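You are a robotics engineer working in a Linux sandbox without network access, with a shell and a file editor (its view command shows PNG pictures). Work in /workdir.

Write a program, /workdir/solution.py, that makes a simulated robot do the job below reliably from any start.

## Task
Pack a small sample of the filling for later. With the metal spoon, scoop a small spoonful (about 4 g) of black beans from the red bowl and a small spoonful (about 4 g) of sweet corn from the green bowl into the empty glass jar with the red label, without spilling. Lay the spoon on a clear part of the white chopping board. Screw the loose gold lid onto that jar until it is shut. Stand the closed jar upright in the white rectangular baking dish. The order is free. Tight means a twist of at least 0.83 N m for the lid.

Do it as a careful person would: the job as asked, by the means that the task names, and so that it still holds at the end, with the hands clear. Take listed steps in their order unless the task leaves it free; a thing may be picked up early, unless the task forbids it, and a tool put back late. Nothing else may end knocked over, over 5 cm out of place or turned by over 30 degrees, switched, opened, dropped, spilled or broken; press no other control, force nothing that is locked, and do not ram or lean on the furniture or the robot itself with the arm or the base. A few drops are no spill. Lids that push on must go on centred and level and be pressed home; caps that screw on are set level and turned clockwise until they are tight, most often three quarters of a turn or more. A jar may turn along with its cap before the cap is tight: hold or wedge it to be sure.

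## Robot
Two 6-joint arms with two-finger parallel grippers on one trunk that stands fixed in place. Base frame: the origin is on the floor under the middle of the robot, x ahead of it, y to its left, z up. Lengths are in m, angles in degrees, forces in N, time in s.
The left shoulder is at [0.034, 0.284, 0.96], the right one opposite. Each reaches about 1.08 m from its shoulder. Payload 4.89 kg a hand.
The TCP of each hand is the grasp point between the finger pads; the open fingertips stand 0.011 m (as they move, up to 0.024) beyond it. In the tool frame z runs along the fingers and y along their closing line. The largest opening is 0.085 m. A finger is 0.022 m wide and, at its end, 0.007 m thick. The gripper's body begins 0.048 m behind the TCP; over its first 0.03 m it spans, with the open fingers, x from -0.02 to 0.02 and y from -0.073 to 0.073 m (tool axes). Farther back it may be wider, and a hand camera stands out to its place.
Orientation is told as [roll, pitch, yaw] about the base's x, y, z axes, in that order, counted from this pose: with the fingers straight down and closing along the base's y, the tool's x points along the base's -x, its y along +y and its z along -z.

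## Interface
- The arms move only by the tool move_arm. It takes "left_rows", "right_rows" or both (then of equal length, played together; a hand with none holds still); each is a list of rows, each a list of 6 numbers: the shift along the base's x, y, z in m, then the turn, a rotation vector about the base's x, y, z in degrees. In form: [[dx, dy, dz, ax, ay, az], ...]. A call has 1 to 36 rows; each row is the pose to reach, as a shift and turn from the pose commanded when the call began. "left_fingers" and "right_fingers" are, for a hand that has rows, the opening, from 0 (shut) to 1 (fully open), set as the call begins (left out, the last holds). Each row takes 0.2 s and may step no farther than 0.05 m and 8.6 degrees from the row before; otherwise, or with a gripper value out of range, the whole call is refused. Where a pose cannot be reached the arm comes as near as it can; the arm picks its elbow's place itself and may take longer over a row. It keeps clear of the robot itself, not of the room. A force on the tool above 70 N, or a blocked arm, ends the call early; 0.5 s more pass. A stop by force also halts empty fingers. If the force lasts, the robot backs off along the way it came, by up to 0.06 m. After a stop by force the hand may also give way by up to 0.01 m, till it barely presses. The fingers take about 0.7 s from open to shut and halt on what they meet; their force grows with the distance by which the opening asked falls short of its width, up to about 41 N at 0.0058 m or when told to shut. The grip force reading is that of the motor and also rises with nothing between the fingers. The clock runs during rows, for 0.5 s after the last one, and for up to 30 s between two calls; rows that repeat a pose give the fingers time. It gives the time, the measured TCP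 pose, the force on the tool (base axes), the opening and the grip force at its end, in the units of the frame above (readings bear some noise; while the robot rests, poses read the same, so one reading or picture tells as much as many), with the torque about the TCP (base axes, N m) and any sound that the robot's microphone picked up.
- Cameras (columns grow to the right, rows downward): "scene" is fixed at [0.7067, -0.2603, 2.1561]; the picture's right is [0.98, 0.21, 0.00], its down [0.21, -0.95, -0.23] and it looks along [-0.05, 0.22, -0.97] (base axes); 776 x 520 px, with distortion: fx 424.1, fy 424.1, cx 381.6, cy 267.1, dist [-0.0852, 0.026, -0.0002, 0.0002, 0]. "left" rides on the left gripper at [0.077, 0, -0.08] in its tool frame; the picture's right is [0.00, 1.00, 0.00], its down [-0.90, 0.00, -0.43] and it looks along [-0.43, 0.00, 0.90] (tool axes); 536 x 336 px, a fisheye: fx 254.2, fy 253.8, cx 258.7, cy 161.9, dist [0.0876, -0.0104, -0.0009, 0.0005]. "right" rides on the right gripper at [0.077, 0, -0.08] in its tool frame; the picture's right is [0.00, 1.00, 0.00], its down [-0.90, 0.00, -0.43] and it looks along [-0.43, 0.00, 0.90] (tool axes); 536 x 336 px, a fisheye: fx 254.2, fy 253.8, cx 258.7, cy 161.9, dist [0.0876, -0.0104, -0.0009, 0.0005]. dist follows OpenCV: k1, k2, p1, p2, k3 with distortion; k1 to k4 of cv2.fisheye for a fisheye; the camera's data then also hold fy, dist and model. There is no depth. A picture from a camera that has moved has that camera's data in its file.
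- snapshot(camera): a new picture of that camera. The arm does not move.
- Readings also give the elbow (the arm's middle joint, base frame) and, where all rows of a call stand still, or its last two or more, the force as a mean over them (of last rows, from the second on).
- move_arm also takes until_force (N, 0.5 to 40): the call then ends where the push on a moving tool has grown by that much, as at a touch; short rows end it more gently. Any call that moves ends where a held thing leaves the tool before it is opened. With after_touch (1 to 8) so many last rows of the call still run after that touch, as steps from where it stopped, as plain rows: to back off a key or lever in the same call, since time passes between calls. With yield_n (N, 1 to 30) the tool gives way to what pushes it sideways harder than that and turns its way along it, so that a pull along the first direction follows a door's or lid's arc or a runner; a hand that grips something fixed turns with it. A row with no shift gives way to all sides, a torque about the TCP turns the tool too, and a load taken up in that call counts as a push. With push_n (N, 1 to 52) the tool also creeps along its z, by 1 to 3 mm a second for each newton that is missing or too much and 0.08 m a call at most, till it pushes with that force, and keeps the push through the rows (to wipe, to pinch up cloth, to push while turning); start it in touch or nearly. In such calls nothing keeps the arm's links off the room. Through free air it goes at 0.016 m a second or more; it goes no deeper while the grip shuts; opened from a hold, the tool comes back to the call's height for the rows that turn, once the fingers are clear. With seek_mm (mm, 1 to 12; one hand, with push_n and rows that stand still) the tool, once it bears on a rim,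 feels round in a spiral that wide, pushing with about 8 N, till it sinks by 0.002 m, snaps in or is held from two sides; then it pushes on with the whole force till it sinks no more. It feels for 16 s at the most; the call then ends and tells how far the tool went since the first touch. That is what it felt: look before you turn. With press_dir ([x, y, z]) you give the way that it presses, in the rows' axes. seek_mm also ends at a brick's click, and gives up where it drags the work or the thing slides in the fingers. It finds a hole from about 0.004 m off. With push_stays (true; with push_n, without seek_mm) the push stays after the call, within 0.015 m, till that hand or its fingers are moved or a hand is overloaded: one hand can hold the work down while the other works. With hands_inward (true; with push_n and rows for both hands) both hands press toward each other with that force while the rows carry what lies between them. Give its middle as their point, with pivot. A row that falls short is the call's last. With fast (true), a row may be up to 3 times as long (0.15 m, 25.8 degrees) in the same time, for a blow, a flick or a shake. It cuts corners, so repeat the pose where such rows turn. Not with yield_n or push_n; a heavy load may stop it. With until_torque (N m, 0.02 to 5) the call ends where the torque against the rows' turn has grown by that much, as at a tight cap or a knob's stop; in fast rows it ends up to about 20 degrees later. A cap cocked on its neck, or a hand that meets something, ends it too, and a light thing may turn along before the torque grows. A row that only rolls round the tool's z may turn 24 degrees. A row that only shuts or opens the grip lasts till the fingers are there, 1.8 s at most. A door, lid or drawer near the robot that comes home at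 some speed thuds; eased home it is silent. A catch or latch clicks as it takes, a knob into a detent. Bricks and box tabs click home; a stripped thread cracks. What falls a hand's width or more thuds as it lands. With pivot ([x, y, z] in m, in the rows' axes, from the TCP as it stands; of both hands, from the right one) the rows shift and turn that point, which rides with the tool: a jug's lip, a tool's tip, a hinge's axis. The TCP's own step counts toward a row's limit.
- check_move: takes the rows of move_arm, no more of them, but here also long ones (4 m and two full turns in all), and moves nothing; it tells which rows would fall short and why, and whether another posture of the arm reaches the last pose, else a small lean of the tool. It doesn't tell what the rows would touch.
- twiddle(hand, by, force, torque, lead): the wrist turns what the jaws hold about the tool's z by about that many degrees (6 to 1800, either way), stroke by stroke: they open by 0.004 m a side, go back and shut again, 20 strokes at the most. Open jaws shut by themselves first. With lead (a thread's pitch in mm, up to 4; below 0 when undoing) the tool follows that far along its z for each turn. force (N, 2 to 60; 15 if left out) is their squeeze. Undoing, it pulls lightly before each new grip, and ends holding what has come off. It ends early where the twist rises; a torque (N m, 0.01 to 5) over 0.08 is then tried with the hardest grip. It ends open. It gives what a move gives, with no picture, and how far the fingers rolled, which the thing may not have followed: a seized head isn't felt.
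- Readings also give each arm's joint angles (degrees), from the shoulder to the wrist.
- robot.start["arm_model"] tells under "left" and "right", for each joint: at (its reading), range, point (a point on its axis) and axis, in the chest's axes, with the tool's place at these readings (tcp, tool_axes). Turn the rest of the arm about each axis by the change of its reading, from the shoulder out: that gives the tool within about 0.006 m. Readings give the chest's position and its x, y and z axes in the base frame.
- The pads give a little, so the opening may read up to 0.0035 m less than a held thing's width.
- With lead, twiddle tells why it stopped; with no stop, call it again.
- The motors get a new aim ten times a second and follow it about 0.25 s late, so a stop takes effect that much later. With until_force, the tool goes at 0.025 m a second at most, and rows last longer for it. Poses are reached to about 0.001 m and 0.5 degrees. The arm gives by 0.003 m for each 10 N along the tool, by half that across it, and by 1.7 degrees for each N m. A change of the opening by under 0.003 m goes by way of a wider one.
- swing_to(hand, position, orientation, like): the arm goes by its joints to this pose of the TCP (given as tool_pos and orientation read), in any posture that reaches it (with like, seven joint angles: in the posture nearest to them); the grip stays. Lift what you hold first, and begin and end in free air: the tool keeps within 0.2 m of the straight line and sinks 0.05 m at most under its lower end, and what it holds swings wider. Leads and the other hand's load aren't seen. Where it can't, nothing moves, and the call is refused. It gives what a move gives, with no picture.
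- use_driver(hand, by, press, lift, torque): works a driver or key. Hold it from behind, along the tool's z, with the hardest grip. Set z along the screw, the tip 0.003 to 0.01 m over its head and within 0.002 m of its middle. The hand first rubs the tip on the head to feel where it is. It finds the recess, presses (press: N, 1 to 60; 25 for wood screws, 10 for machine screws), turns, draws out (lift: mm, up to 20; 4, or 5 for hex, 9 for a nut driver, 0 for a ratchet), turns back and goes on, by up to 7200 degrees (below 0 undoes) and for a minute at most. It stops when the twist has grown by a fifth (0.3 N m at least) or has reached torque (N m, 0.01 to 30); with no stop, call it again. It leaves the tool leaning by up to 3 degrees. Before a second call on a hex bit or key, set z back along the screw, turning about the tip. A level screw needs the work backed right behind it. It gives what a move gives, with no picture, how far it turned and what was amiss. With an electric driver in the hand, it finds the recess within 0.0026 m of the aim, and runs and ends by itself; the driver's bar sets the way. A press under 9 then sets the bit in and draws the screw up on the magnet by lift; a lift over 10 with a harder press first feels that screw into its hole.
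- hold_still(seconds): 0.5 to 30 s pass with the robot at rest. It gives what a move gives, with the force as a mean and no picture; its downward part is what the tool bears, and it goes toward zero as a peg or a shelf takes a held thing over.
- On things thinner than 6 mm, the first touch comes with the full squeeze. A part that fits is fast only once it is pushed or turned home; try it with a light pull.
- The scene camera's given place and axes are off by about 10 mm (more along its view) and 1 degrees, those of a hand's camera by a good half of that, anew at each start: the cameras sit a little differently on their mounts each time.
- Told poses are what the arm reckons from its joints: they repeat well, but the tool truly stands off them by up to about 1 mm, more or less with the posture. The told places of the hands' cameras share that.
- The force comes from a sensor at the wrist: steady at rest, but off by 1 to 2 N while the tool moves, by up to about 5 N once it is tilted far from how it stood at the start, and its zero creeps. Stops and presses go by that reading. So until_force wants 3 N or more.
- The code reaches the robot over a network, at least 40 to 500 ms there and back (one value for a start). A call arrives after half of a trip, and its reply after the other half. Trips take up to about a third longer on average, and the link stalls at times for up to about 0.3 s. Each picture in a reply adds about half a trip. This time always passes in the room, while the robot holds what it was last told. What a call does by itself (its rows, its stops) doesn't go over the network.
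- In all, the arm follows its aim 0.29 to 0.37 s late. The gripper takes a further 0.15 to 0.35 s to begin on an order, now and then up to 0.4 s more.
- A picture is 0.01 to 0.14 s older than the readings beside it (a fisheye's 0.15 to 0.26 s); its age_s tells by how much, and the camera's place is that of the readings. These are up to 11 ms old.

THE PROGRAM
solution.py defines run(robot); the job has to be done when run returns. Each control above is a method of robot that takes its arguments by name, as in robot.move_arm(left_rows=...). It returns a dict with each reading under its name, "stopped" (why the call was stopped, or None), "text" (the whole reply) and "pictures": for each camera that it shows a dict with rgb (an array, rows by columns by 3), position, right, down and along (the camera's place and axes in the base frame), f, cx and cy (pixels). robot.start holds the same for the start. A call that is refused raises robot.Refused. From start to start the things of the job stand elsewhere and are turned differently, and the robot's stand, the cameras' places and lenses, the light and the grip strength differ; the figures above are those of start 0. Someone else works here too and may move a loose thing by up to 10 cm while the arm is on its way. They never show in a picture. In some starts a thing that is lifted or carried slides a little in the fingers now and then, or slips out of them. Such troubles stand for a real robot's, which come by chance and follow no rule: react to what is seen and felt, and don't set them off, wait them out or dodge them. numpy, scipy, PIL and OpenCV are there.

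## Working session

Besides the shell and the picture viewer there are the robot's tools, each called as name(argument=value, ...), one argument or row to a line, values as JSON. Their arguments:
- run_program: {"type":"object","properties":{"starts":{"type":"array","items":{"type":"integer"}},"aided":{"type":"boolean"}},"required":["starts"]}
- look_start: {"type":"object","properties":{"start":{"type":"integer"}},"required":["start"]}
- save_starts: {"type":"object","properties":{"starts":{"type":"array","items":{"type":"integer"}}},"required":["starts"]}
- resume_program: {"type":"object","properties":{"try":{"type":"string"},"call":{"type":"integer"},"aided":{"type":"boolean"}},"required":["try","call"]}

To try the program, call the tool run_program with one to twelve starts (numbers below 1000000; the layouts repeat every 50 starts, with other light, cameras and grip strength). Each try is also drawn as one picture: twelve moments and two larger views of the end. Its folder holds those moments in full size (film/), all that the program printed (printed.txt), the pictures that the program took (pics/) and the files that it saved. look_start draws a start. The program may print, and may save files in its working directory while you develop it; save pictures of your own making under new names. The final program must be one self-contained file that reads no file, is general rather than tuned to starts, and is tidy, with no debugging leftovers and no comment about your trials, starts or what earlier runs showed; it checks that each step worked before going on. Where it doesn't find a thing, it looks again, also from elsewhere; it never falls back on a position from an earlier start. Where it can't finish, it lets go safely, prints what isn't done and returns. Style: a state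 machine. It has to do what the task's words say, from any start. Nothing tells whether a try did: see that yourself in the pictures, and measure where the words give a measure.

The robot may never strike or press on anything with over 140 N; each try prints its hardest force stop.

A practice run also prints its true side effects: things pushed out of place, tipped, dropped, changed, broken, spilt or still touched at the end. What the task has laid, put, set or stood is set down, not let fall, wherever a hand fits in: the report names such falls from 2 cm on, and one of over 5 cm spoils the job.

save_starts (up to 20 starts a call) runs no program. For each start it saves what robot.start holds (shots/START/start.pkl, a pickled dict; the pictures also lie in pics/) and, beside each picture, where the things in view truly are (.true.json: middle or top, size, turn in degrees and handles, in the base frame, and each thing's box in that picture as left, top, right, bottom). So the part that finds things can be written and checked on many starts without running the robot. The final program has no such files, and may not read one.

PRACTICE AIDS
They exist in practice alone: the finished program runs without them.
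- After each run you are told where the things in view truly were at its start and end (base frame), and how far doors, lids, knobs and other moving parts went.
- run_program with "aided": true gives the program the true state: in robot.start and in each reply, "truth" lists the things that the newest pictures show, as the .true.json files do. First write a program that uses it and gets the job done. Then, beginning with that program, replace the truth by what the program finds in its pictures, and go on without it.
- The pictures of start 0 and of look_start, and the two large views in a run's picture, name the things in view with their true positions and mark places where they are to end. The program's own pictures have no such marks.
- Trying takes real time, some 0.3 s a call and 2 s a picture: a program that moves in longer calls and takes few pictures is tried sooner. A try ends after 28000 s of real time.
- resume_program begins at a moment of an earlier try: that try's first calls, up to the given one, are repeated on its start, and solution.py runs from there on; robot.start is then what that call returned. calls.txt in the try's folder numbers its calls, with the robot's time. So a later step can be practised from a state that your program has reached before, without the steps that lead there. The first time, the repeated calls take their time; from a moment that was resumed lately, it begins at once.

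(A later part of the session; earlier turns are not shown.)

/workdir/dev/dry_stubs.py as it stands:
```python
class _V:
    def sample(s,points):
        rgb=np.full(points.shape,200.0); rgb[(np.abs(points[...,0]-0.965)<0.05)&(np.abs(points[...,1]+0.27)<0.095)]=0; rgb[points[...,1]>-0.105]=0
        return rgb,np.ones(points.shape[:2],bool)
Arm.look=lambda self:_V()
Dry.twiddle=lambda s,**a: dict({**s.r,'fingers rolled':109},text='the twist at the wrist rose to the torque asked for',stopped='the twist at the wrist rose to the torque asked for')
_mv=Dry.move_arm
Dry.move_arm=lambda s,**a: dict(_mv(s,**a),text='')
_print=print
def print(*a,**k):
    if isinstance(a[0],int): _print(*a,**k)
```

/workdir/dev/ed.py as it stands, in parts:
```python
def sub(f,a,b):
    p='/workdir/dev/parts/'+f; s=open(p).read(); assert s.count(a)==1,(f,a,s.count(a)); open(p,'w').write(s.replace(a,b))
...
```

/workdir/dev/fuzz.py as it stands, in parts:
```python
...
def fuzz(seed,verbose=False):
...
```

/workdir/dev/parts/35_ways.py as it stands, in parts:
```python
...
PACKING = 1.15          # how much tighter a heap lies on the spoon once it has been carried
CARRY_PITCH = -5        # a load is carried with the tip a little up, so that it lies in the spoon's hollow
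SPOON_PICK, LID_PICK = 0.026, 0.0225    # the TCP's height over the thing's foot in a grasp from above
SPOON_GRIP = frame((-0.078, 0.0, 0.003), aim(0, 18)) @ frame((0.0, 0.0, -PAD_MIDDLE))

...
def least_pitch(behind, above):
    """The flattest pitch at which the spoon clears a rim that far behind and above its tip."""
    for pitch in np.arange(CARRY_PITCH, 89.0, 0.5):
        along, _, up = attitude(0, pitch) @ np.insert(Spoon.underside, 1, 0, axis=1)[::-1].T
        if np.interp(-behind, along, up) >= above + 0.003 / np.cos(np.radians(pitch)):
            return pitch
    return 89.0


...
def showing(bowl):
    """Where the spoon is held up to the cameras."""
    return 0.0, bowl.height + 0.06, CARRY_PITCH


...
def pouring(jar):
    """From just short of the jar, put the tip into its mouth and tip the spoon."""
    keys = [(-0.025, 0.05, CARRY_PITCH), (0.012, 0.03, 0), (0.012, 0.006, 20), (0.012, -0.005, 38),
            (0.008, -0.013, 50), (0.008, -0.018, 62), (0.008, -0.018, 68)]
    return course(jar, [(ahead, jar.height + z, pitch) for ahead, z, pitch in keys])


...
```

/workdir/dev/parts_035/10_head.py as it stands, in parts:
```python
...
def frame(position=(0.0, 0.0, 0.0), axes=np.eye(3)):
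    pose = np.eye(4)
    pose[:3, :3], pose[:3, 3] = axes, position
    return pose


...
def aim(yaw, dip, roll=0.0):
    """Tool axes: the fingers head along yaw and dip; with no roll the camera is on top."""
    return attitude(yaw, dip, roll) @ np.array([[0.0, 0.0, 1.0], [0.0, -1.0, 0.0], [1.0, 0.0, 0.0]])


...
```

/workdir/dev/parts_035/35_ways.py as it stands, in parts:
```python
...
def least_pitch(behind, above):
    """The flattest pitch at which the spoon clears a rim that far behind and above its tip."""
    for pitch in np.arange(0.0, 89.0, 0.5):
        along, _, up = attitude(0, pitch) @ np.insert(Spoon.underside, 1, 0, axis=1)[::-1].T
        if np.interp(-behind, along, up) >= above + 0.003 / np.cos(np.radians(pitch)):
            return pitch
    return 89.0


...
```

```bash
cd /workdir; sed -n 400,720p dev/parts/40_job.py; cat dev/fuzz.sh dev/fuzz.py dev/build.py
```

```text
            self.left.go(self.left.best(ways, need=0.01, beside=arm.balls()[0])[0])
            bowl.given = np.sqrt(bowl.poured * mass_in(jar, self.left.look(), bowl))
        if bowl.given > SPOONFUL - 1.1:
            self.done.add(STEPS[0] if bowl is self.room.beans else STEPS[1])
            self.to_scoop.pop(0)
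        return self.next_step()

    def spoon_lay_way(self, places):
        """The best of these places (pose, margin) for the spoon, and the right hand's way to lay it there."""
        options = [(rest, margin, pitch) for rest, margin in places for pitch in (14, 22, 30)]
        ways = [laying(self.right.hold, rest, pitch) for rest, _, pitch in options]
        for k in self.right.ranked([way[:2] + [raised(way[-1], 0.02)] for way in ways],
                                   [0.0003 * pitch - min(margin, 0.03) for _, margin, pitch in options],
                                   need=0.015, laden=False, gap=0.04):
            return options[k][0], ways[k]
        raise OutOfReach("no clear place for the spoon is within reach")

    def release_spoon(self, rest, way):
        self.right.follow([raised(way[1], 0.008)], STEADY)
        self.right.follow(way[1:], (0.005, 4.0), until_force=8)
        self.right.let_go(0.04, 0.05)
        self.room.spoon.rest = rest

    def lay_spoon(self):
        """Lay the spoon where the board is bare, and see that it lies there."""
        board, spoon, arm = self.room.board, self.room.spoon, self.right
        view = self.view_from(self.left, board.place, 0.4, 58)
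        self.sight(board, [view])
        self.left.rest()
        places = sorted(clear_places(board, view), key=lambda place: apart(spot(place[0]), arm.base) - 10 * place[1])
        rest, way = self.spoon_lay_way(places[:150])
        arm.go(way[0])
        swept = arm.balls([*way, drawn_back(way[-1], 0.05)]).reshape(-1, 4)
        views = [self.view_from(self.left, board.place, 0.4, 58, swept), arm.look()]
        if self.sight(board, views[:1]) > 0.01:
            return self.lay_spoon
        self.refit(views)
        if arm.askew:
            return self.pass_back
        self.release_spoon(*self.spoon_lay_way([(rest, 0.0)]))
        arm.grip(WIDEST_GAP)
        if self.sight(spoon, [self.left.look(), self.view_from(arm, spoon.place, 0.24, 65)]) > 0.02:
            return self.pick_spoon
        self.done.add("spoon on the board")
        return self.next_step()

    # -- the jar

    def side_grips(self, place, dip, roll=180):
        """Ways in which a hand closes in on the side of a jar at this place; unrolled, its camera is on top."""
        grips = [shifted(jar_grip(yaw, dip, roll), place) for yaw in range(-180, 180, 10)]
        return [[drawn_back(grip, distance) for distance in (JAR_BACK, 0.055, 0.025, 0.0)] for grip in grips]

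    def seize_jar(self, arm, way):
        """Close in on the jar by this way, steering by the hand's camera, and grip it."""
        jar, before = self.room.jar, self.room.jar.place
        arm.go(way[0], gap=WIDEST_GAP)
        for pose in (way[1], way[-1]):
            (ahead, aside, _), facing, score = close_up(jar, arm.look())
            if score < 0.55 or abs(ahead) > 0.015 or abs(aside) > 0.01:
                raise Lost(jar, "is not in front of the hand")
            jar.rest = shifted(jar.rest, facing @ (0.4 * ahead, aside, 0.0))
            arm.follow([shifted(pose, jar.place - before)], (0.012, 4.0))
        arm.grip(0.0)
        if not jar.girth < arm.gap < 0.08:
            raise Lost(jar, "is not between the fingers")
        arm.take(jar)

    def jar_ways(self, start, hold, places):
        """Ways for the jar, held like this, to these places, each ending: over it, down, back; and their penalties."""
        ways, penalties = [], []
        for (k, place), turn in itertools.product(enumerate(places), range(-170, 171, 10)):
            down = frame(place, attitude(bearing((start @ hold)[:3, 0]) + turn)) @ np.linalg.inv(hold)
            above = raised(down, Dish.height + 0.02)
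            across = between([raised(start, above[2, 3] - start[2, 3]), above], [0, 1], np.linspace(0, 1, 10))
            ways.append([*across, down, drawn_back(down, JAR_BACK)])
            penalties.append(0.001 * k + 3e-5 * abs(turn))
        return ways, penalties

    def take_jar(self, places, dips):
        """Take the jar with a free hand, so that it can be stood at one of these places; gives that arm."""
        jar = self.room.jar
        for dip, arm in itertools.product(dips, (arm for arm in self.arms if not arm.held)):
            for grip in arm.usable(self.side_grips(jar.place, dip), ignore=(jar,), gap=WIDEST_GAP, need=0.006,
                                   beside=arm.fixed_beside()):
                onward, _ = self.jar_ways(grip[-1], np.linalg.inv(grip[-1]) @ jar.pose, places)
                if any(all(arm.leeway(part, ignore=(jar,), gap=0.075).min() > 0.008 for part in (way[-3:], way))
                       and arm.continuous(way) for way in onward):
                    arm.partner.rest()
                    self.seize_jar(arm, grip)
                    arm.follow([raised(arm.pose, 0.015)], GENTLE)
                    return arm
        raise OutOfReach("no hand can carry the jar")

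    def stand_jar(self, arm):
        """Lower the jar straight down until it stands, let go, and see where it stands."""
        jar = self.room.jar
        self.lower(arm, jar.place[2] - self.room.ground(jar, jar.place))
        self.sight(jar, [self.view_from(arm, jar.place + 0.1 * UP, 0.3, 50)])

    def suits_jar(self, place):
        """Whether the next step can be done with the jar at this place."""
        if "spoon on the board" in self.done:
            return bool(self.jar_holds(place))
        with self.room.jar.supposed_at(place):
            winding = self.right.winding(self.right.pose)
            return any(self.pour_stations(winding, 3) if self.spoonful else self.scoop_stations(3))

    def move_jar(self):
        """Stand the jar on the nearest free place at which the next step can be done."""
        jar = self.room.jar
        if self.right.held and not jar.carrier:
            self.right.rest()
        places = list(itertools.islice(filter(self.suits_jar, self.free_places(jar, 0.075)), 0, 16, 2))
        try:
            arm = jar.carrier or self.take_jar(places, (20, 35, 50))
        except OutOfReach:
            if not self.right.held or self.right.held.level_only:
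                raise
            self.put_aside(self.right)
            arm = self.take_jar(places, (20, 35, 50))
        ways = arm.usable(*self.jar_ways(arm.pose, arm.hold, places), laden=False)
        arm.go_to_any([raised(way[-2], 0.02 + 0.05 * arm.sagging) for way in ways], STEADY)
        self.stand_jar(arm)
        return self.next_step()

    # -- the lid

    def jar_holds(self, place, fetching=()):
        """Ways for the left hand to hold a jar at this place, clear of the right one as it works with the lid."""
        jar, capper = self.room.jar, self.right
        turning = [over_jar(place, yaw, -0.01) for yaw in range(60, 301, 30)]
        if not capper.ranked([turning + [over_jar(place, 270, 0.03)]], ignore=(jar,), need=0.012, laden=False):
            return []
        swept = np.concatenate([capper.balls(turning, gap=0.069, laden=False) - (0, 0, 0, 0.012),
                                *(capper.balls([pose], gap=LID_GAP, laden=False) for pose in fetching)]).reshape(-1, 4)
        ways = self.side_grips(place, 20)
        return self.left.usable(ways, need=0.003, gap=WIDEST_GAP, laden=False, ignore=(jar,), beside=swept)

    def hold_jar(self):
        """The left hand holds the jar still; if it would then be in the way, the lid is fetched first."""
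        jar, lid = self.room.jar, self.room.lid
        ways, how = self.jar_holds(jar.place), (self.right, lid, LID_GRASPS, LID_GAP)
        if not ways:
            return self.move_jar
        if self.lid_turn is None and not lid.carrier:
            ways = self.can_pick(*how) and self.jar_holds(jar.place, self.pick_way(*how))
        if not ways:
            return self.pick_lid
        if lid.carrier:
            self.right.rest()
        self.seize_jar(self.left, ways[0])
        self.left.grounded = True
        return self.next_step()

    def pick_lid(self):
        """Take the lid; the left hand lets the jar go meanwhile if it is in the way."""
        how = self.right, self.room.lid, LID_GRASPS, LID_GAP
        if self.left.held and not self.can_pick(*how):
            self.left.let_go(WIDEST_GAP, JAR_BACK)
            self.left.rest()
        if not self.can_pick(*how):
            return self.move_jar
        self.pick(*how, (0.055, 0.066))
        return self.next_step()

    def set_lid(self):
        """Set the lid on the neck, press it level, and turn it until the thread has it."""
        arm, jar, lid = self.right, self.room.jar, self.room.lid
        arm.go(over_jar(jar.place, 270, 0.03), STEADY)
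        on_rim = frame(jar.place + jar.height * UP, lid.pose[:3, :3])
        for width in (5, 10):
            arm.follow(arm.carrying([raised(on_rim, 0.006)]), GENTLE)
            arm.follow(arm.carrying([raised(on_rim, -0.015)]), CREEP, until_force=5)
            arm.send(arm.pose[None], push_n=15, seek_mm=width)
            seated = SEATED < on_rim[2, 3] - lid.place[2] < 2 * CLOSED
            if seated:
                break
            arm.follow([raised(arm.pose, 0.012)], GENTLE)
        if not seated:
            return self.retake_lid
        arm.grounded, self.lid_turn = True, 0.0
        while self.lid_turn < 180 and not arm.follow(arm.carrying([lid.pose @ frame(axes=attitude(-45))]), (0.01, 8.0),
                                                     push_n=6, until_torque=0.5):
            self.lid_turn += 45
        self.left.hold = np.linalg.inv(self.left.pose) @ shifted(jar.pose, (lid.place - jar.place) * (1, 1, 0))
        arm.part_with_held()
        lid.rest = None
        return self.tighten if self.lid_turn >= 135 else self.undo_lid

    def tighten(self):
        """Turn the lid on, stroke by stroke, until the twist has risen far enough."""
        arm, jar = self.right, self.room.jar
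        grasp = over_jar(jar.place, 180, -CLOSED)
        arm.grip(WIDEST_GAP)
        if np.linalg.norm(spot(arm.pose) - spot(grasp)) > 0.008:
            arm.go(raised(grasp, 0.04))
        arm.follow([grasp], (0.008, 8.0))
        arm.follow([grasp], CREEP)
        reply = self.link.call("twiddle", hand=arm.name, by=720, force=40, torque=TIGHT, lead=3)
        self.lid_turn += abs(reply.get("fingers rolled", 0.0))
        if "asked" not in (reply["stopped"] or ""):
            raise Trouble("the lid does not come tight")
        if self.lid_turn < 170:
            return self.undo_lid
        self.done.add("lid tight")
        arm.let_go(WIDEST_GAP, 0.04)
        arm.rest()
        self.left.let_go(WIDEST_GAP, JAR_BACK)
        return self.grip_jar

    def undo_lid(self):
        """Turn a lid that has jammed on the thread off again."""
        arm, lid = self.right, self.room.lid
        self.link.call("twiddle", hand=arm.name, by=-720, force=40, lead=-3)
        if arm.gap > 0.066:
            raise Trouble("the lid does not come off")
        lid.rest, self.lid_turn = frame(spot(arm.pose) - LID_PICK * UP), None
        arm.take(lid)
        return self.retake_lid

    def retake_lid(self):
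        """The lid does not go on as the two are held: let go of both, so as to take them anew."""
        self.right.follow([raised(self.right.pose, 0.03)], GENTLE)
        self.put_aside(self.right)
        self.left.let_go(WIDEST_GAP, JAR_BACK)
        raise Lost(self.room.jar, "does not take the lid")

    # -- the dish

    def dish_places(self):
        offsets = sorted(itertools.product((0, -0.04, 0.04), (0, -0.02, 0.02)), key=np.linalg.norm)
        return placed(self.room.dish.pose, [(x, y, Dish.floor) for x, y in offsets])

    def see_dish(self, arms, beside=None):
        """Look at the dish with the first of these arms that can; tells how far it has moved."""
        for arm in arms:
            with contextlib.suppress(OutOfReach):
                return self.sight(self.room.dish, [self.view_from(arm, self.room.dish.place, 0.4, 58, beside)])
        return 0.0

    def grip_jar(self):
        """Take the jar so that the hand will clear the dish's rim."""
        self.see_dish(self.arms)
        self.take_jar(self.dish_places(), (35, 27, 45))
        return self.carry_jar

    def carry_jar(self):
        """Stand the jar in the dish, and see that it stands there."""
        jar, arm = self.room.jar, self.room.jar.carrier
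        ways = arm.usable(*self.jar_ways(arm.pose, arm.hold, self.dish_places()), laden=False)
        way = ways[arm.go_to_any([raised(way[-3], 0.05 * arm.sagging) for way in ways], STEADY)]
        if self.see_dish([arm.partner], arm.balls(way[-3:]).reshape(-1, 4)) > 0.01:
            arm.partner.rest()
            return self.carry_jar
        self.stand_jar(arm)
        if jar.place[2] < self.room.counter + Dish.floor / 2:
            return self.grip_jar
        self.done.add("jar in the dish")
        with contextlib.suppress(OutOfReach):
            arm.rest()
        return None

    # -- setbacks

    def put_aside(self, arm):
        """Set down what the hand holds, on the nearest free part of the counter."""
        thing = arm.held
        if thing is self.room.spoon and arm is self.right and not self.shifting and arm.askew:
            self.pass_back()
            arm = self.left
        if thing is not self.room.spoon:
            places = itertools.islice(self.free_places(thing, 0.06), 40)
            self.set_down(arm, [frame(place, attitude(thing.yaw + turn)) for place in places for turn in (0, -45, 45)])
        elif self.shifting or arm is self.left:
            self.set_down(arm, [rest @ thing.lie for rest in self.spoon_rests()])
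        else:
            rest, way = self.spoon_lay_way([(rest, 0.0) for rest in self.spoon_rests()])
            arm.go(way[0], STEADY)
            self.release_spoon(rest, way)

    def recover(self):
        """Let go of what stands, back off, and find what has gone astray."""
        jar = self.room.jar
        if isinstance(self.trouble, Lost):
            self.astray.add(self.trouble.thing)
        for arm in (self.right, self.left):
            arm.shunned.append(arm.aimed)
            with contextlib.suppress(OutOfReach):
                if arm.sagging and self.room.footroom(jar.place, (jar,)) > jar.radius:
                    self.astray.add(jar)
                    self.lower(arm, jar.place[2] - self.room.counter)
                elif arm.held and not arm.grounded:
                    if arm.cramped or arm.sagging:
                        arm.follow([raised(arm.pose, 0.04)], GENTLE)
                elif arm.held is not jar:
                    arm.stand_clear()
        if self.lid_turn is not None:
            self.room.lid.rest = None
        while self.astray:
            if not self.search(self.astray.pop()):
                return self.give_up
        return self.next_step()

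    def give_up(self):
        """Put down what the hands hold and tell what is left to do."""
        for arm in (self.right, self.left):
            with contextlib.suppress(Trouble):
                if arm.held and not arm.grounded:
                    self.put_aside(arm)
            with contextlib.suppress(Trouble):
                if arm.held and not arm.grounded:
                    self.lower(arm, arm.held.place[2] - self.room.counter)
                arm.stand_clear()
        print("Not done:", ", ".join(step for step in STEPS if step not in self.done))
        return None


def run(robot):
    job = Job(robot)
    job.run(job.survey)
cd /workdir; export OMP_NUM_THREADS=1 OPENBLAS_NUM_THREADS=1
python3 dev/fuzz.py range $1 $2 2 > /tmp/f1 2>&1 & python3 dev/fuzz.py range $(($1+1)) $2 2 > /tmp/f2 2>&1; wait
cat /tmp/f1 /tmp/f2 > /tmp/f; echo ok $(grep -c " ok " /tmp/f) shift $(grep -c shift_spoon /tmp/f) movejar $(grep -c move_jar /tmp/f) noinjar $(grep " ok " /tmp/f | grep -vc "injar 2") slowest $(grep -o "slow [0-9]*" /tmp/f | sort -k2 -n | tail -1); grep -v " ok " /tmp/f | sort -k3 | cut -c1-250
"""fuzz.py first last : random layouts, kinematics only"""
import sys; ARGS=sys.argv[1:]; __name__='fuzz'
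exec(open('/workdir/dev/dry.py').read())
ROOM=Room(0.91)
def rim(n,P):
    th=getattr(ROOM,n); return placed(P,Spoon.edge) if n=='spoon' else placed(P,circle(th.radius,0,24)) if hasattr(th,'radius') else placed(P,np.concatenate(mirrored(strokes(th.edge,longest=0.02)[:,0],*QUARTERS)))
def free(T,n,P,margin):
    r=Room(0.91)
    for m,p in T.items():
        if m!=n: getattr(r,m).rest=p@frame((-0.02*(m=='board'),0,0))
    pts=rim(n,P); return r.footroom(np.vstack([pts,spot(P)]))>margin and pts[:,0].min()>T['front']+0.015 if 'front' in T else None
def layout(rng):
    x0,y0=rng.choice([0.5,0.55,0.55,0.6,0.6]),rng.choice([-0.25,-0.25,-0.3,-0.3,-0.3,-0.35])
    T={'lid':frame((x0,y0,0.91)),'board':frame((x0+0.36,y0+0.03,0.91),attitude(-88))}
    def ok(n,P,margin):
        r=Room(0.91)
        for m,p in T.items():
            if m!=n: getattr(r,m).rest=p@frame((-0.02*(m=='board'),0,0))
        pts=rim(n,P); return r.footroom(np.vstack([pts,spot(P)]))>margin and pts[:,0].min()>x0-0.125 and pts[:,0].max()<1.13+0.05*(n in('dish','board'))
    for n,dx,dy in (('dish',(0.27,0.41),(0.42,0.59)),('spoon',(-0.08,0.12),(0.64,0.85)),('beans',(-0.06,0.12),(0.36,0.7)),('corn',(-0.05,0.14),(-0.05,0.21)),('jar',(-0.08,0.16),(0.06,0.46))):
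        for _ in range(300):
            P=frame((x0+rng.uniform(*dx),y0+rng.uniform(*dy),0.91),attitude(rng.uniform(0,360) if n in('dish','spoon') else 0))
            if ok(n,P,0.035): T[n]=P; break
        else: return layout(rng)
    moved=None
    if rng.random()<0.6:
        n=rng.choice(['spoon','spoon','spoon','jar','jar','lid','lid','beans','corn'])
        for _ in range(100):
            P=shifted(T[n],heading(rng.uniform(0,360))*rng.uniform(0.05,0.1))@frame(axes=attitude(rng.uniform(-25,25)*(n=='spoon')))
            if ok(n,P,0.01): T[n]=P; moved=n; break
    return T,moved,x0-0.14
def fuzz(seed,verbose=False):
    global calibrate
    rng=np.random.default_rng(seed); T,moved,front=layout(rng)
    rb=Dry(seed%20); job=Job(rb); job.room.counter=0.91; JOB[:]=[job]; SEEN[0]=0; SEENJ.clear()
    for n,p in T.items(): getattr(job.room,n).rest=p@frame((-0.02*(n=='board'),0,0))
    bare=np.array([(x,y,0.91) for x in np.arange(front+0.02,1.0,0.02) for y in np.arange(-0.5,0.66,0.02)]); bare=bare[[job.room.footroom(p)>0.02 for p in bare]]
    calibrate=lambda *a:({'left':0,'right':0},0.91,bare)
    def refit(views):
        if job.room.spoon.carrier is job.right and not hasattr(job,'slid'):
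            job.slid=True; pads=frame(PAD_MIDDLE*UP)
            job.right.hold=pads@frame(axes=attitude(0,rng.normal(0,5)))@np.linalg.inv(pads)@job.right.hold@frame((rng.normal(0,0.002),0,0),attitude(0,0,rng.normal(0,9)))
    job.locate=lambda *a,**k: True; job.refit=refit
    state=job.survey; out=[]; fail=None; slow=0
    while state:
        rb.state=state.__name__; t=time.process_time()
        try: state=state()
        except Trouble as e:
            fail=f'{rb.state}: {e}'
            if verbose: traceback.print_exc(limit=-4)
            break
        out.append(rb.state); slow=max(slow,time.process_time()-t)
        if len(out)>25: fail='loop '+' '.join(out[-4:]); break
    odd=[s for s in out if s in('shift_spoon','move_jar','retake_lid','pass_back')]
    print(seed,'FAIL '+fail if fail else 'ok','| moved',moved,*odd,'| injar',len(SEENJ),'slow %.0f'%slow,('| '+' '.join('%s %.2f %.2f'%(n,*spot(T[n])[:2]) for n in('spoon','beans','corn','jar','lid','dish'))) if fail else '',flush=True)
    return job
if ARGS:
    seeds=range(int(ARGS[1]),int(ARGS[2]),int(ARGS[3])) if ARGS[0]=='range' else map(int,ARGS)
    for s in seeds: fuzz(s,ARGS[0]!='range')
"""build.py [final] [extra=file] [resume=dir:state[:n]] [stop=state]"""
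import sys,glob,pickle
opt=dict(a.split('=',1) if '=' in a else (a,1) for a in sys.argv[1:])
src=''.join(open(f).read().rstrip()+'\n\n\n' for f in sorted(glob.glob('/workdir/dev/parts/*.py'))).rstrip()+'\n'
if 'final' not in opt:
    if 'extra' in opt: src+='\n\n'+open(opt['extra']).read()
    src+=open('/workdir/dev/logger.py').read()
    if 'stop' in opt: src+='STOP_AT=%r\n'%opt['stop']
    if 'resume' in opt:
        d,state,*n=opt['resume'].split(':'); log=pickle.load(open(glob.glob('/workdir/'+d+'/**/log.pkl',recursive=True)[0],'rb'))
        s=[e for e in log['events'] if e['state']==state][int(n[0]) if n else 0]; s['arm_model']=log.get('arm_model')
        src+='RESUME=%r\n'%pickle.dumps(s); print('resume',d,'call',s['calls'])
open('/workdir/solution.py','w').write(src); compile(src,'solution.py','exec')
```

```bash
cd /workdir; cat dev/parts/25_things.py; nproc
```

```text
# ---------------------------------------------------------------- things

def circle(radius, height, count=32, half_arc=180):
    return np.array([radius * heading(yaw) + height * UP for yaw in np.linspace(-half_arc, half_arc, count + 1)])


def strokes(*lines, longest=0.012):
    """Lines through points, cut into short strokes: an array of pairs of points."""
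    pieces = []
    for a, b in itertools.chain(*(zip(line, line[1:]) for line in map(np.asarray, lines))):
        cuts = np.linspace(a, b, int(np.ceil(np.linalg.norm(b - a) / longest)) + 1)
        pieces += zip(cuts, cuts[1:])
    return np.array(pieces)


def mirrored(line, *signs):
    return [np.asarray(line) * sign for sign in ((1, 1, 1),) + signs]


def dots(half_length, half_width, height, count=5):
    return np.array([(x, y, height) for x in np.linspace(-half_length, half_length, count)
                     for y in np.linspace(-half_width, half_width, count)])


def shifts(*reaches, step=0.0015):
    """Poses on a grid that reaches that far along x, y and z."""
    lines = [np.linspace(-reach, reach, 2 * round(reach / step) + 1) for reach in reaches]
    return np.array([frame(shift) for shift in itertools.product(*lines)])


QUARTERS = ((1, -1, 1), (-1, 1, 1), (-1, -1, 1))


class Thing:
    """A thing on the counter or in a hand.  Its axes begin at the middle of its foot."""

    name = ""
    blocks = ()         # upright rounded boxes that cover it: half length, half width, rounding, height
    signs = ()          # what a picture shows of it: an edge or a tint, the strokes or points, a weight
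    yaws = (0,)         # the turns in which it looks different
    lies = (frame(),)   # the ways in which it can lie, as poses in the level axes of its place
    plain = 0.75        # the likeness from which it counts as seen
    thinnest = 0.0      # a grip narrower than this has lost it
    level_only = False  # it may not be rolled over

    def __init__(self):
        self.rest, self.lie, self.carrier = None, frame(), None
        self.handled = False    # from then on it may also stand on the board or in the dish
        self.ruled_out = []     # places at which a close look has not found it

    def flanks(self, eye):
        """More signs, which depend on where the camera is (in the thing's axes)."""
        return []

    @contextlib.contextmanager
    def supposed_at(self, place):
        """For planning: meanwhile it counts as standing at this place."""
        truly = self.rest, self.carrier
        self.rest, self.carrier = frame(place), None
        try:
            yield
        finally:
            self.rest, self.carrier = truly

    @property
    def pose(self):
        return self.carrier.pose @ self.carrier.hold if self.carrier else self.rest

    @property
    def place(self):
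        return spot(self.pose)

    @property
    def yaw(self):
        return bearing(self.pose[:3, 0])


class Bowl(Thing):
    plain = 0.9

    def __init__(self, name, radius, height, tint, filling, piece, cover):
        super().__init__()
        self.name, self.radius, self.height, self.filling = name, radius, height, filling
        self.piece = piece                  # the mass of one piece of the filling
        self.cover = cover                  # square mm of the spoon that a spoonful of the filling hides
        self.mouth, self.level = radius - 0.004, height - 0.035
        self.depth = 0.005                  # how deep the next scoop goes
        self.poured, self.given = 0.0, 0.0  # how much of the filling has left the spoon, and is in the jar
        self.blocks = [(0, 0, radius, height)]
        self.signs = [("edge", strokes(circle(radius - 0.0038, height, 40), circle(radius, height - 0.001, 40)), 1.0),
                      (tint, circle(radius - 0.0015, height), 0.3), (filling, dots(0.015, 0.015, height - 0.025), 0.3)]

    def weigh(self, spoon_pose, view):
        """The mass of the heap on the spoon."""
        return SPOONFUL * (load_on(spoon_pose, view, self.filling) / self.cover) ** 1.5


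class Jar(Thing):
    name, radius, height, mouth = "jar", 0.0375, 0.158, 0.023
    label = (0.017, 0.092)      # the heights of its edges
    girth = 0.069               # a grip narrower than this no longer has it by the body
    blocks = [(0, 0, radius, 0.125), (0, 0, 0.031, 0.163)]
    balls = np.array([(0, 0, z, 0.038) for z in (0.038, 0.08, 0.125)]
                     + [(*point, 0.012) for point in circle(0.026, 0.012, 8)])
    signs = [("edge", strokes(circle(0.0244, height, 32), circle(0.0272, height - 0.001, 32)), 0.7),
             ("edge", strokes(circle(radius, label[1], 24)), 0.3), ("edge", strokes(circle(radius, label[0], 24)), 0.1),
             ("red", circle(0.025, 0.07), 0.1)]
    plain, thinnest, level_only = 0.6, 0.045, True

    def flanks(self, eye):
        half_arc = np.degrees(np.arccos(min(self.radius / np.hypot(*eye[:2]), 0.9)))
        sides = [[self.radius * heading(yaw) + z * UP for z in self.label] for yaw in (-half_arc, half_arc)]
        arcs = np.array([circle(self.radius, z, 24, 0.85 * half_arc) for z in self.label])
        facing = attitude(bearing(eye)).T
        return [("edge", strokes(*sides) @ facing, 0.45), ("edge", strokes(*arcs) @ facing, 0.35),
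                ("red", (arcs[1] - 0.0025 * UP) @ facing, 0.2), ("red", (arcs[1] + 0.006 * UP) @ facing, -0.1)]


class Lid(Thing):
    name, radius, height = "lid", 0.0305, 0.0145
    blocks = [(0, 0, radius, height)]
    balls = np.array([(*point, 0.008) for point in circle(0.023, 0.008, 8)])
    signs = [("edge", strokes(circle(0.0295, 0.0135)), 0.7), ("yellow", circle(0.026, height), 0.4),
             ("yellow", circle(0.038, 0.012), -0.4)]
    thinnest = 0.04

    def flanks(self, eye):
        return [("edge", strokes(circle(self.radius, 0.003, 16, 60)) @ attitude(bearing(eye)).T, 0.15)]


class Spoon(Thing):
    name, height = "spoon", 0.018
    blocks = [(0.08, 0.004, 0.015, height)]
    balls = np.array([(-0.04, 0, 0.007, 0.007), (-0.01, 0, 0.012, 0.007), (0.02, 0, 0.016, 0.007),
                      (0.052, 0, 0.016, 0.016), (0.078, 0, 0.016, 0.016)])
    edge = np.array([(-0.0945, 0, 0.003), (-0.093, 0.004, 0.003), (-0.088, 0.006, 0.002), (-0.07, 0.006, 0.002),
                     (-0.05, 0.0052, 0.005), (-0.025, 0.0043, 0.009), (0, 0.0035, 0.0135), (0.025, 0.003, 0.017),
                     (0.031, 0.0035, 0.016), (0.035, 0.008, 0.0145), (0.04, 0.0135, 0.014), (0.046, 0.017, 0.014),
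                     (0.053, 0.019, 0.014), (0.06, 0.0195, 0.014), (0.067, 0.019, 0.014), (0.074, 0.0172, 0.014),
                     (0.081, 0.0145, 0.014), (0.087, 0.011, 0.014), (0.092, 0.0062, 0.014), (0.0945, 0, 0.014)])
    tip = edge[-1]
    hub = np.array([0.064, 0.0, 0.038])     # the centre about which its bowl rocks
    underside = np.array([(0, 0), (-0.005, -0.006), (-0.015, -0.011), (-0.029, -0.014), (-0.045, -0.012),
                          (-0.055, -0.006), (-0.061, 0), (-0.07, 0.002), (-0.0945, -0.0015), (-0.145, -0.01),
                          (-0.175, -0.014), (-0.189, -0.013)])      # along and up, from the tip
    outline = [("edge", strokes(*mirrored(edge[8:], (1, -1, 1)), longest=0.005), 0.9),
               ("edge", strokes(*mirrored(edge[:8], (1, -1, 1)), longest=0.013), 0.7)]
    hollow = dots(0.012, 0.01, 0.012, 3) + (0.06, 0, 0)
    signs = outline + [("grey", hollow, 0.3), ("white", hollow, -0.4), ("grey", edge[2:8] * (1, 0, 1), 0.15),
                       ("grey", np.concatenate(mirrored(edge[3:18] + (0, 0.01, 0), (1, -1, 1))), -0.15),
                       ("red", edge * (1, 0, 1), -0.7)]
    lies = [frame(neck * UP, attitude(0, pitch, roll)) @ frame(-0.0135 * UP)
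            for neck, pitch, roll in ((0.0135, 0, 0), (0.0135, 0, 16), (0.0135, 0, -16), (0.0055, 3, 180))]
    yaws, plain, thinnest = range(0, 360, 4), 0.8, 0.0012


class Board(Thing):
    name, height, floor = "board", 0.009, 0.009
    blocks = [(0.19, 0.126, 0.01, height)]
    edge = [(0, 0.136, height), (0.19, 0.136, height), (0.2, 0.126, height), (0.2, 0, height)]
    signs = [("edge", strokes(*mirrored(edge, *QUARTERS), longest=0.02), 1.0),
             ("white", dots(0.18, 0.12, height, 7), 0.3)]
    yaws, plain = range(0, 180, 3), 0.92


class Dish(Thing):
    name, height, floor = "dish", 0.06, 0.006
    blocks = [(0.115, 0.08, 0.025, height), (0.15, 0.04, 0.015, height)]
    edge = [(x, y, 0.06) for x, y in ((0, 0.104), (0.113, 0.104), (0.131, 0.096), (0.139, 0.078), (0.139, 0.062),
                                      (0.16, 0.048), (0.165, 0.038), (0.165, 0))]
    signs = [("edge", strokes(*mirrored(edge, *QUARTERS), longest=0.016), 1.0),
             ("white", dots(0.125, 0.09, height, 7), 0.3)]
    yaws, plain = range(0, 180, 3), 0.92


WORK_AREA = Chart((0.38, -0.58), (1.13, 0.8), 0.0025)
CLUTTER = 0.13          # beyond the work area, things are taken to stand this high
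AISLE = 0.3             # the counter comes no nearer than this


class Room:
    """The counter and what is known to stand on it."""

    def __init__(self, counter):
        self.counter = counter
        self.beans = Bowl("bean bowl", 0.062, 0.074, "red", "black", 0.5, 590)
        self.corn = Bowl("corn bowl", 0.056, 0.072, "green", "yellow", 0.27, 640)
        self.jar, self.lid, self.spoon, self.board, self.dish = Jar(), Lid(), Spoon(), Board(), Dish()
        self.things = [self.board, self.dish, self.beans, self.corn, self.jar, self.lid, self.spoon]

    def _distances(self, points, ignore):
        """For each block of the things that stand here, how far the points are beside it and above it."""
        for thing in self.things:
            if thing.rest is None or thing.carrier or thing in ignore:
                continue
            local = (points - thing.place) @ thing.pose[:3, :3]
            for half_length, half_width, rounding, height in thing.blocks:
                beyond = np.maximum(np.abs(local[..., :2]) - (half_length, half_width), 0)
                yield np.hypot(beyond[..., 0], beyond[..., 1]) - rounding, local[..., 2] - height

    def footroom(self, points, ignore=()):
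        """As seen from above, the least distance of the points from the things that stand here."""
        return min((beside.min() for beside, _ in self._distances(points, ignore)), default=1.0)

    def ground(self, thing, place):
        """The height at which the thing stands, if it stands at this place."""
        for tray in (self.board, self.dish):
            if thing.handled and self.footroom(place, [other for other in self.things if other is not tray]) < 0:
                return self.counter + tray.floor
        return self.counter

    def stand(self, thing):
        """Take it that a thing which has left the hand has come to rest below."""
        thing.rest = frame(at_height(thing.place, self.ground(thing, thing.place)), attitude(thing.yaw))

    def clearance(self, balls, ignore=()):
        """For each set of balls, its least distance from the counter and the things that stand here."""
        x, y, height = balls[..., 0], balls[..., 1], balls[..., 2] - self.counter
        (front, right), (back, left) = WORK_AREA.low, WORK_AREA.high
        unseen = np.maximum(np.minimum(np.minimum(left - y, y - right), back - x), front - x), height - CLUTTER
        least = np.maximum(height, AISLE - x)
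        for beside, above in [unseen, *self._distances(balls[..., :3], ignore)]:
            outside = np.hypot(np.maximum(beside, 0), np.maximum(above, 0))
            least = np.minimum(least, outside + np.minimum(np.maximum(beside, above), 0))
        return (least - balls[..., 3]).min(-1)
2
```

```bash
cd /workdir; cat > /tmp/e4.py <<'EOF'
exec(open('/workdir/dev/ed.py').read())
f='35_ways.py'
sub(f,"CARRY_PITCH = -5        # a load is carried with the tip a little up, so that it lies in the spoon's hollow\n","")
sub(f,"np.arange(CARRY_PITCH, 89.0, 0.5)","np.arange(0.0, 89.0, 0.5)")
sub(f,"bowl.height + 0.06, CARRY_PITCH","bowl.height + 0.06, 0")
sub(f,"(-0.025, 0.05, CARRY_PITCH), (0.012, 0.03, 0)","(-0.025, 0.048, 0), (0.012, 0.03, 3)")
sub(f,"aim(0, 18))","aim(0, 27))")
EOF
cat dev/ed.py; python3 /tmp/e4.py; diff -r dev/parts dev/parts_035; cat dev/dry.py | head -30
```

```text
def sub(f,a,b):
    p='/workdir/dev/parts/'+f; s=open(p).read(); assert s.count(a)==1,(f,a,s.count(a)); open(p,'w').write(s.replace(a,b))
def swap(f,first,last,new):
    """replace from the line that starts with first up to (not including) last"""
    p='/workdir/dev/parts/'+f; s=open(p).read(); assert s.count(first)==1,(first,s.count(first)); i=s.index(first); j=s.index(last,i+1); open(p,'w').write(s[:i]+new+s[j:])
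diff -r dev/parts/35_ways.py dev/parts_035/35_ways.py
7c7
< SPOON_GRIP = frame((-0.078, 0.0, 0.003), aim(0, 27)) @ frame((0.0, 0.0, -PAD_MIDDLE))
---
> SPOON_GRIP = frame((-0.078, 0.0, 0.003), aim(0, 18)) @ frame((0.0, 0.0, -PAD_MIDDLE))
51c51
<     return 0.0, bowl.height + 0.06, 0
---
>     return 0.0, bowl.height + 0.06, 10
60c60
<                          (wall - 0.01, bowl.height + 0.025, 0), showing(bowl)])
---
>                          (wall - 0.01, bowl.height + 0.025, 5), showing(bowl)])
72,73c72,73
<     keys = [(-0.025, 0.048, 0), (0.012, 0.03, 3), (0.012, 0.006, 20), (0.012, -0.005, 38),
<             (0.008, -0.013, 50), (0.008, -0.018, 62), (0.008, -0.018, 68)]
---
>     keys = [(-0.025, 0.04, 10), (0.012, 0.027, 15), (0.012, 0.006, 25), (0.012, -0.005, 38), (0.008, -0.013, 50),
>             (0.008, -0.018, 62), (0.008, -0.018, 68)]
diff -r dev/parts/40_job.py dev/parts_035/40_job.py
255,256c255
<         pitch = 0 if spoon.level_only else 15
<         offers = [frame((x, y, room.counter + height), attitude(yaw, pitch)) @ spoon.lie for height in (0.1, 0.16, 0.22)
---
>         offers = [frame((x, y, room.counter + height), attitude(yaw, 15)) @ spoon.lie for height in (0.1, 0.16, 0.22)
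import sys; sys.path.insert(0,'/workdir/dev')
exec(open('/workdir/dev/off.py').read())
import traceback
JOB=[]; TAG=['']; EXPERIMENT={'black':[0.003],'yellow':[0.008]}
class Dry(FakeRobot):
    def move_arm(s,**a):
        if 'until_force' in a and s.state in('hold_jar','move_jar','shift_spoon','set_lid','carry_jar','lay_spoon'): 
            r=FakeRobot.move_arm(s,**a); J=JOB[0]; J.link.readings={**J.link.readings,**s.r}; jar=J.room.jar
            if s.state in('carry_jar','move_jar') and jar.place[2]>0.915: r=dict(s.r,stopped=None)
            else: s.stops(a); r=dict(s.r,stopped='as much as was asked')
        else: r=FakeRobot.move_arm(s,**a); r['stopped']=None
        for n in('left','right'):
            if a.get(n+'_fingers')==0: r[n+'_finger_gap']=s.r[n+'_finger_gap']={'pick_spoon':0.0076,'shift_spoon':0.0076,'pass_spoon':0.012,'pass_back':0.0076,'pick_lid':0.061,'set_lid':0.061,'tighten':0.061,'hold_jar':0.075,'grip_jar':0.075,'move_jar':0.075}.get(s.state,0)
        return r
    def check_move(s,**a): return {}
    def stops(s,a):
        for n in('left','right'):
            if n+'_rows' in a and s.state not in('lay_spoon','shift_spoon'): s.r[n+'_tool_pos']=s.r[n+'_tool_pos']+0.008*UP
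        return True
def dry(k,rng=None,verbose=False):
    rb=Dry(k); job=Job(rb); T=true_things(k); job.room.counter=0.91; JOB[:]=[job]; SEEN[0]=0
    if rng is not None:
        for _ in range(100):
            n=rng.choice(['jar','lid','spoon','beans','corn']); P=shifted(T[n],heading(rng.uniform(0,360))*rng.uniform(0.04,0.1))
            if P[0,3]>0.45 and all(apart(spot(P),spot(T[m]))>(0.13 if m not in('board','dish') else 0.2) for m in T if m!=n): T[n]=P; break
    for n,p in T.items(): getattr(job.room,n).rest=p@frame((-0.02*(n=='board'),0,0))
    job.locate=lambda *a,**k: True; job.refit=lambda *a:None
    state=job.survey; out=[]
    while state:
        rb.state=state.__name__; r0=rb.rows; t=time.time()
```

```bash
cd /workdir; timeout 575 sh dev/fuzz.sh 3000 3050
```

```text
ok 47 shift 0 movejar 8 noinjar 0 slowest slow 14
3021 FAIL move_jar: no hand can carry the jar | moved None | injar 0 slow 1 | spoon 0.51 0.56 beans 0.63 0.43 corn 0.61 -0.09 jar 0.56 0.18 lid 0.55 -0.25 dish 0.82 0.28
3012 FAIL move_jar: no hand can carry the jar | moved beans | injar 0 slow 1 | spoon 0.59 0.56 beans 0.76 0.42 corn 0.72 -0.06 jar 0.62 0.15 lid 0.60 -0.25 dish 0.97 0.28
3041 FAIL move_jar: no hand can carry the jar | moved jar | injar 0 slow 1 | spoon 0.64 0.58 beans 0.64 0.41 corn 0.72 -0.08 jar 0.54 0.19 lid 0.60 -0.25 dish 0.93 0.23
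```

```bash
cd /workdir; cat > /tmp/combo.sh <<'EOF'
cd /workdir
sed -i -E "s/aim\(0, [0-9]+\)\) @ frame\(\(0.0, 0.0, -PAD/aim(0, $1)) @ frame((0.0, 0.0, -PAD/; s/bowl.height \+ 0.06, -?[0-9]+/bowl.height + 0.06, $2/; s/\(-0.025, 0.048, -?[0-9]+\), \(0.012, 0.03, [0-9]+\)/(-0.025, 0.048, $2), (0.012, 0.03, $(($2+3)))/; s/bowl.height \+ 0.025, [0-9]+\), showing/bowl.height + 0.025, $2), showing/" dev/parts/35_ways.py
echo "grip $1 carry $2"; sh dev/fuzz.sh 3000 3050
EOF
(sh /tmp/combo.sh 18 4; sh /tmp/combo.sh 22 2) 2>&1
```

```text
grip 18 carry 4
ok 49 shift 0 movejar 6 noinjar 0 slowest slow 15
3012 FAIL move_jar: no hand can carry the jar | moved beans | injar 0 slow 1 | spoon 0.59 0.56 beans 0.76 0.42 corn 0.72 -0.06 jar 0.62 0.15 lid 0.60 -0.25 dish 0.97 0.28
grip 22 carry 2
ok 48 shift 0 movejar 8 noinjar 0 slowest slow 14
3021 FAIL move_jar: no hand can carry the jar | moved None move_jar | injar 0 slow 14 | spoon 0.51 0.56 beans 0.63 0.43 corn 0.61 -0.09 jar 0.56 0.18 lid 0.55 -0.25 dish 0.82 0.28
3012 FAIL move_jar: no hand can carry the jar | moved beans | injar 0 slow 1 | spoon 0.59 0.56 beans 0.76 0.42 corn 0.72 -0.06 jar 0.62 0.15 lid 0.60 -0.25 dish 0.97 0.28
```

```bash
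cd /workdir; mkdir -p /tmp/keep; cp dev/parts/* /tmp/keep/; cp dev/parts_035/* dev/parts/; sh dev/fuzz.sh 3000 3050; grep move_jar /tmp/f | cut -c1-100; cp /tmp/keep/* dev/parts/; sh /tmp/combo.sh 18 3;  grep move_jar /tmp/f | cut -c1-100
```

```text
ok 49 shift 0 movejar 7 noinjar 0 slowest slow 18
3012 FAIL move_jar: no hand can carry the jar | moved beans | injar 0 slow 1 | spoon 0.59 0.56 beans 0.76 0.42 corn 0.72 -0.06 jar 0.62 0.15 lid 0.60 -0.25 dish 0.97 0.28
3000 ok | moved jar move_jar | injar 2 slow 6 
3012 FAIL move_jar: no hand can carry the jar | moved beans | injar 0 slow 1 | spoon 0.59 0.56 beans
3016 ok | moved jar move_jar | injar 2 slow 2 
3028 ok | moved spoon pass_back move_jar | injar 2 slow 2 
3003 ok | moved spoon move_jar | injar 2 slow 2 
3021 ok | moved None move_jar | injar 2 slow 18 
3023 ok | moved None move_jar move_jar | injar 2 slow 11 
grip 18 carry 3
ok 49 shift 0 movejar 6 noinjar 0 slowest slow 14
3012 FAIL move_jar: no hand can carry the jar | moved beans | injar 0 slow 1 | spoon 0.59 0.56 beans 0.76 0.42 corn 0.72 -0.06 jar 0.62 0.15 lid 0.60 -0.25 dish 0.97 0.28
3000 ok | moved jar move_jar move_jar | injar 2 slow 8 
3012 FAIL move_jar: no hand can carry the jar | moved beans | injar 0 slow 1 | spoon 0.59 0.56 beans
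3028 ok | moved spoon pass_back move_jar | injar 2 slow 2 
3003 ok | moved spoon move_jar | injar 2 slow 2 
3021 ok | moved None move_jar | injar 2 slow 14 
3023 ok | moved None move_jar | injar 2 slow 2 
```

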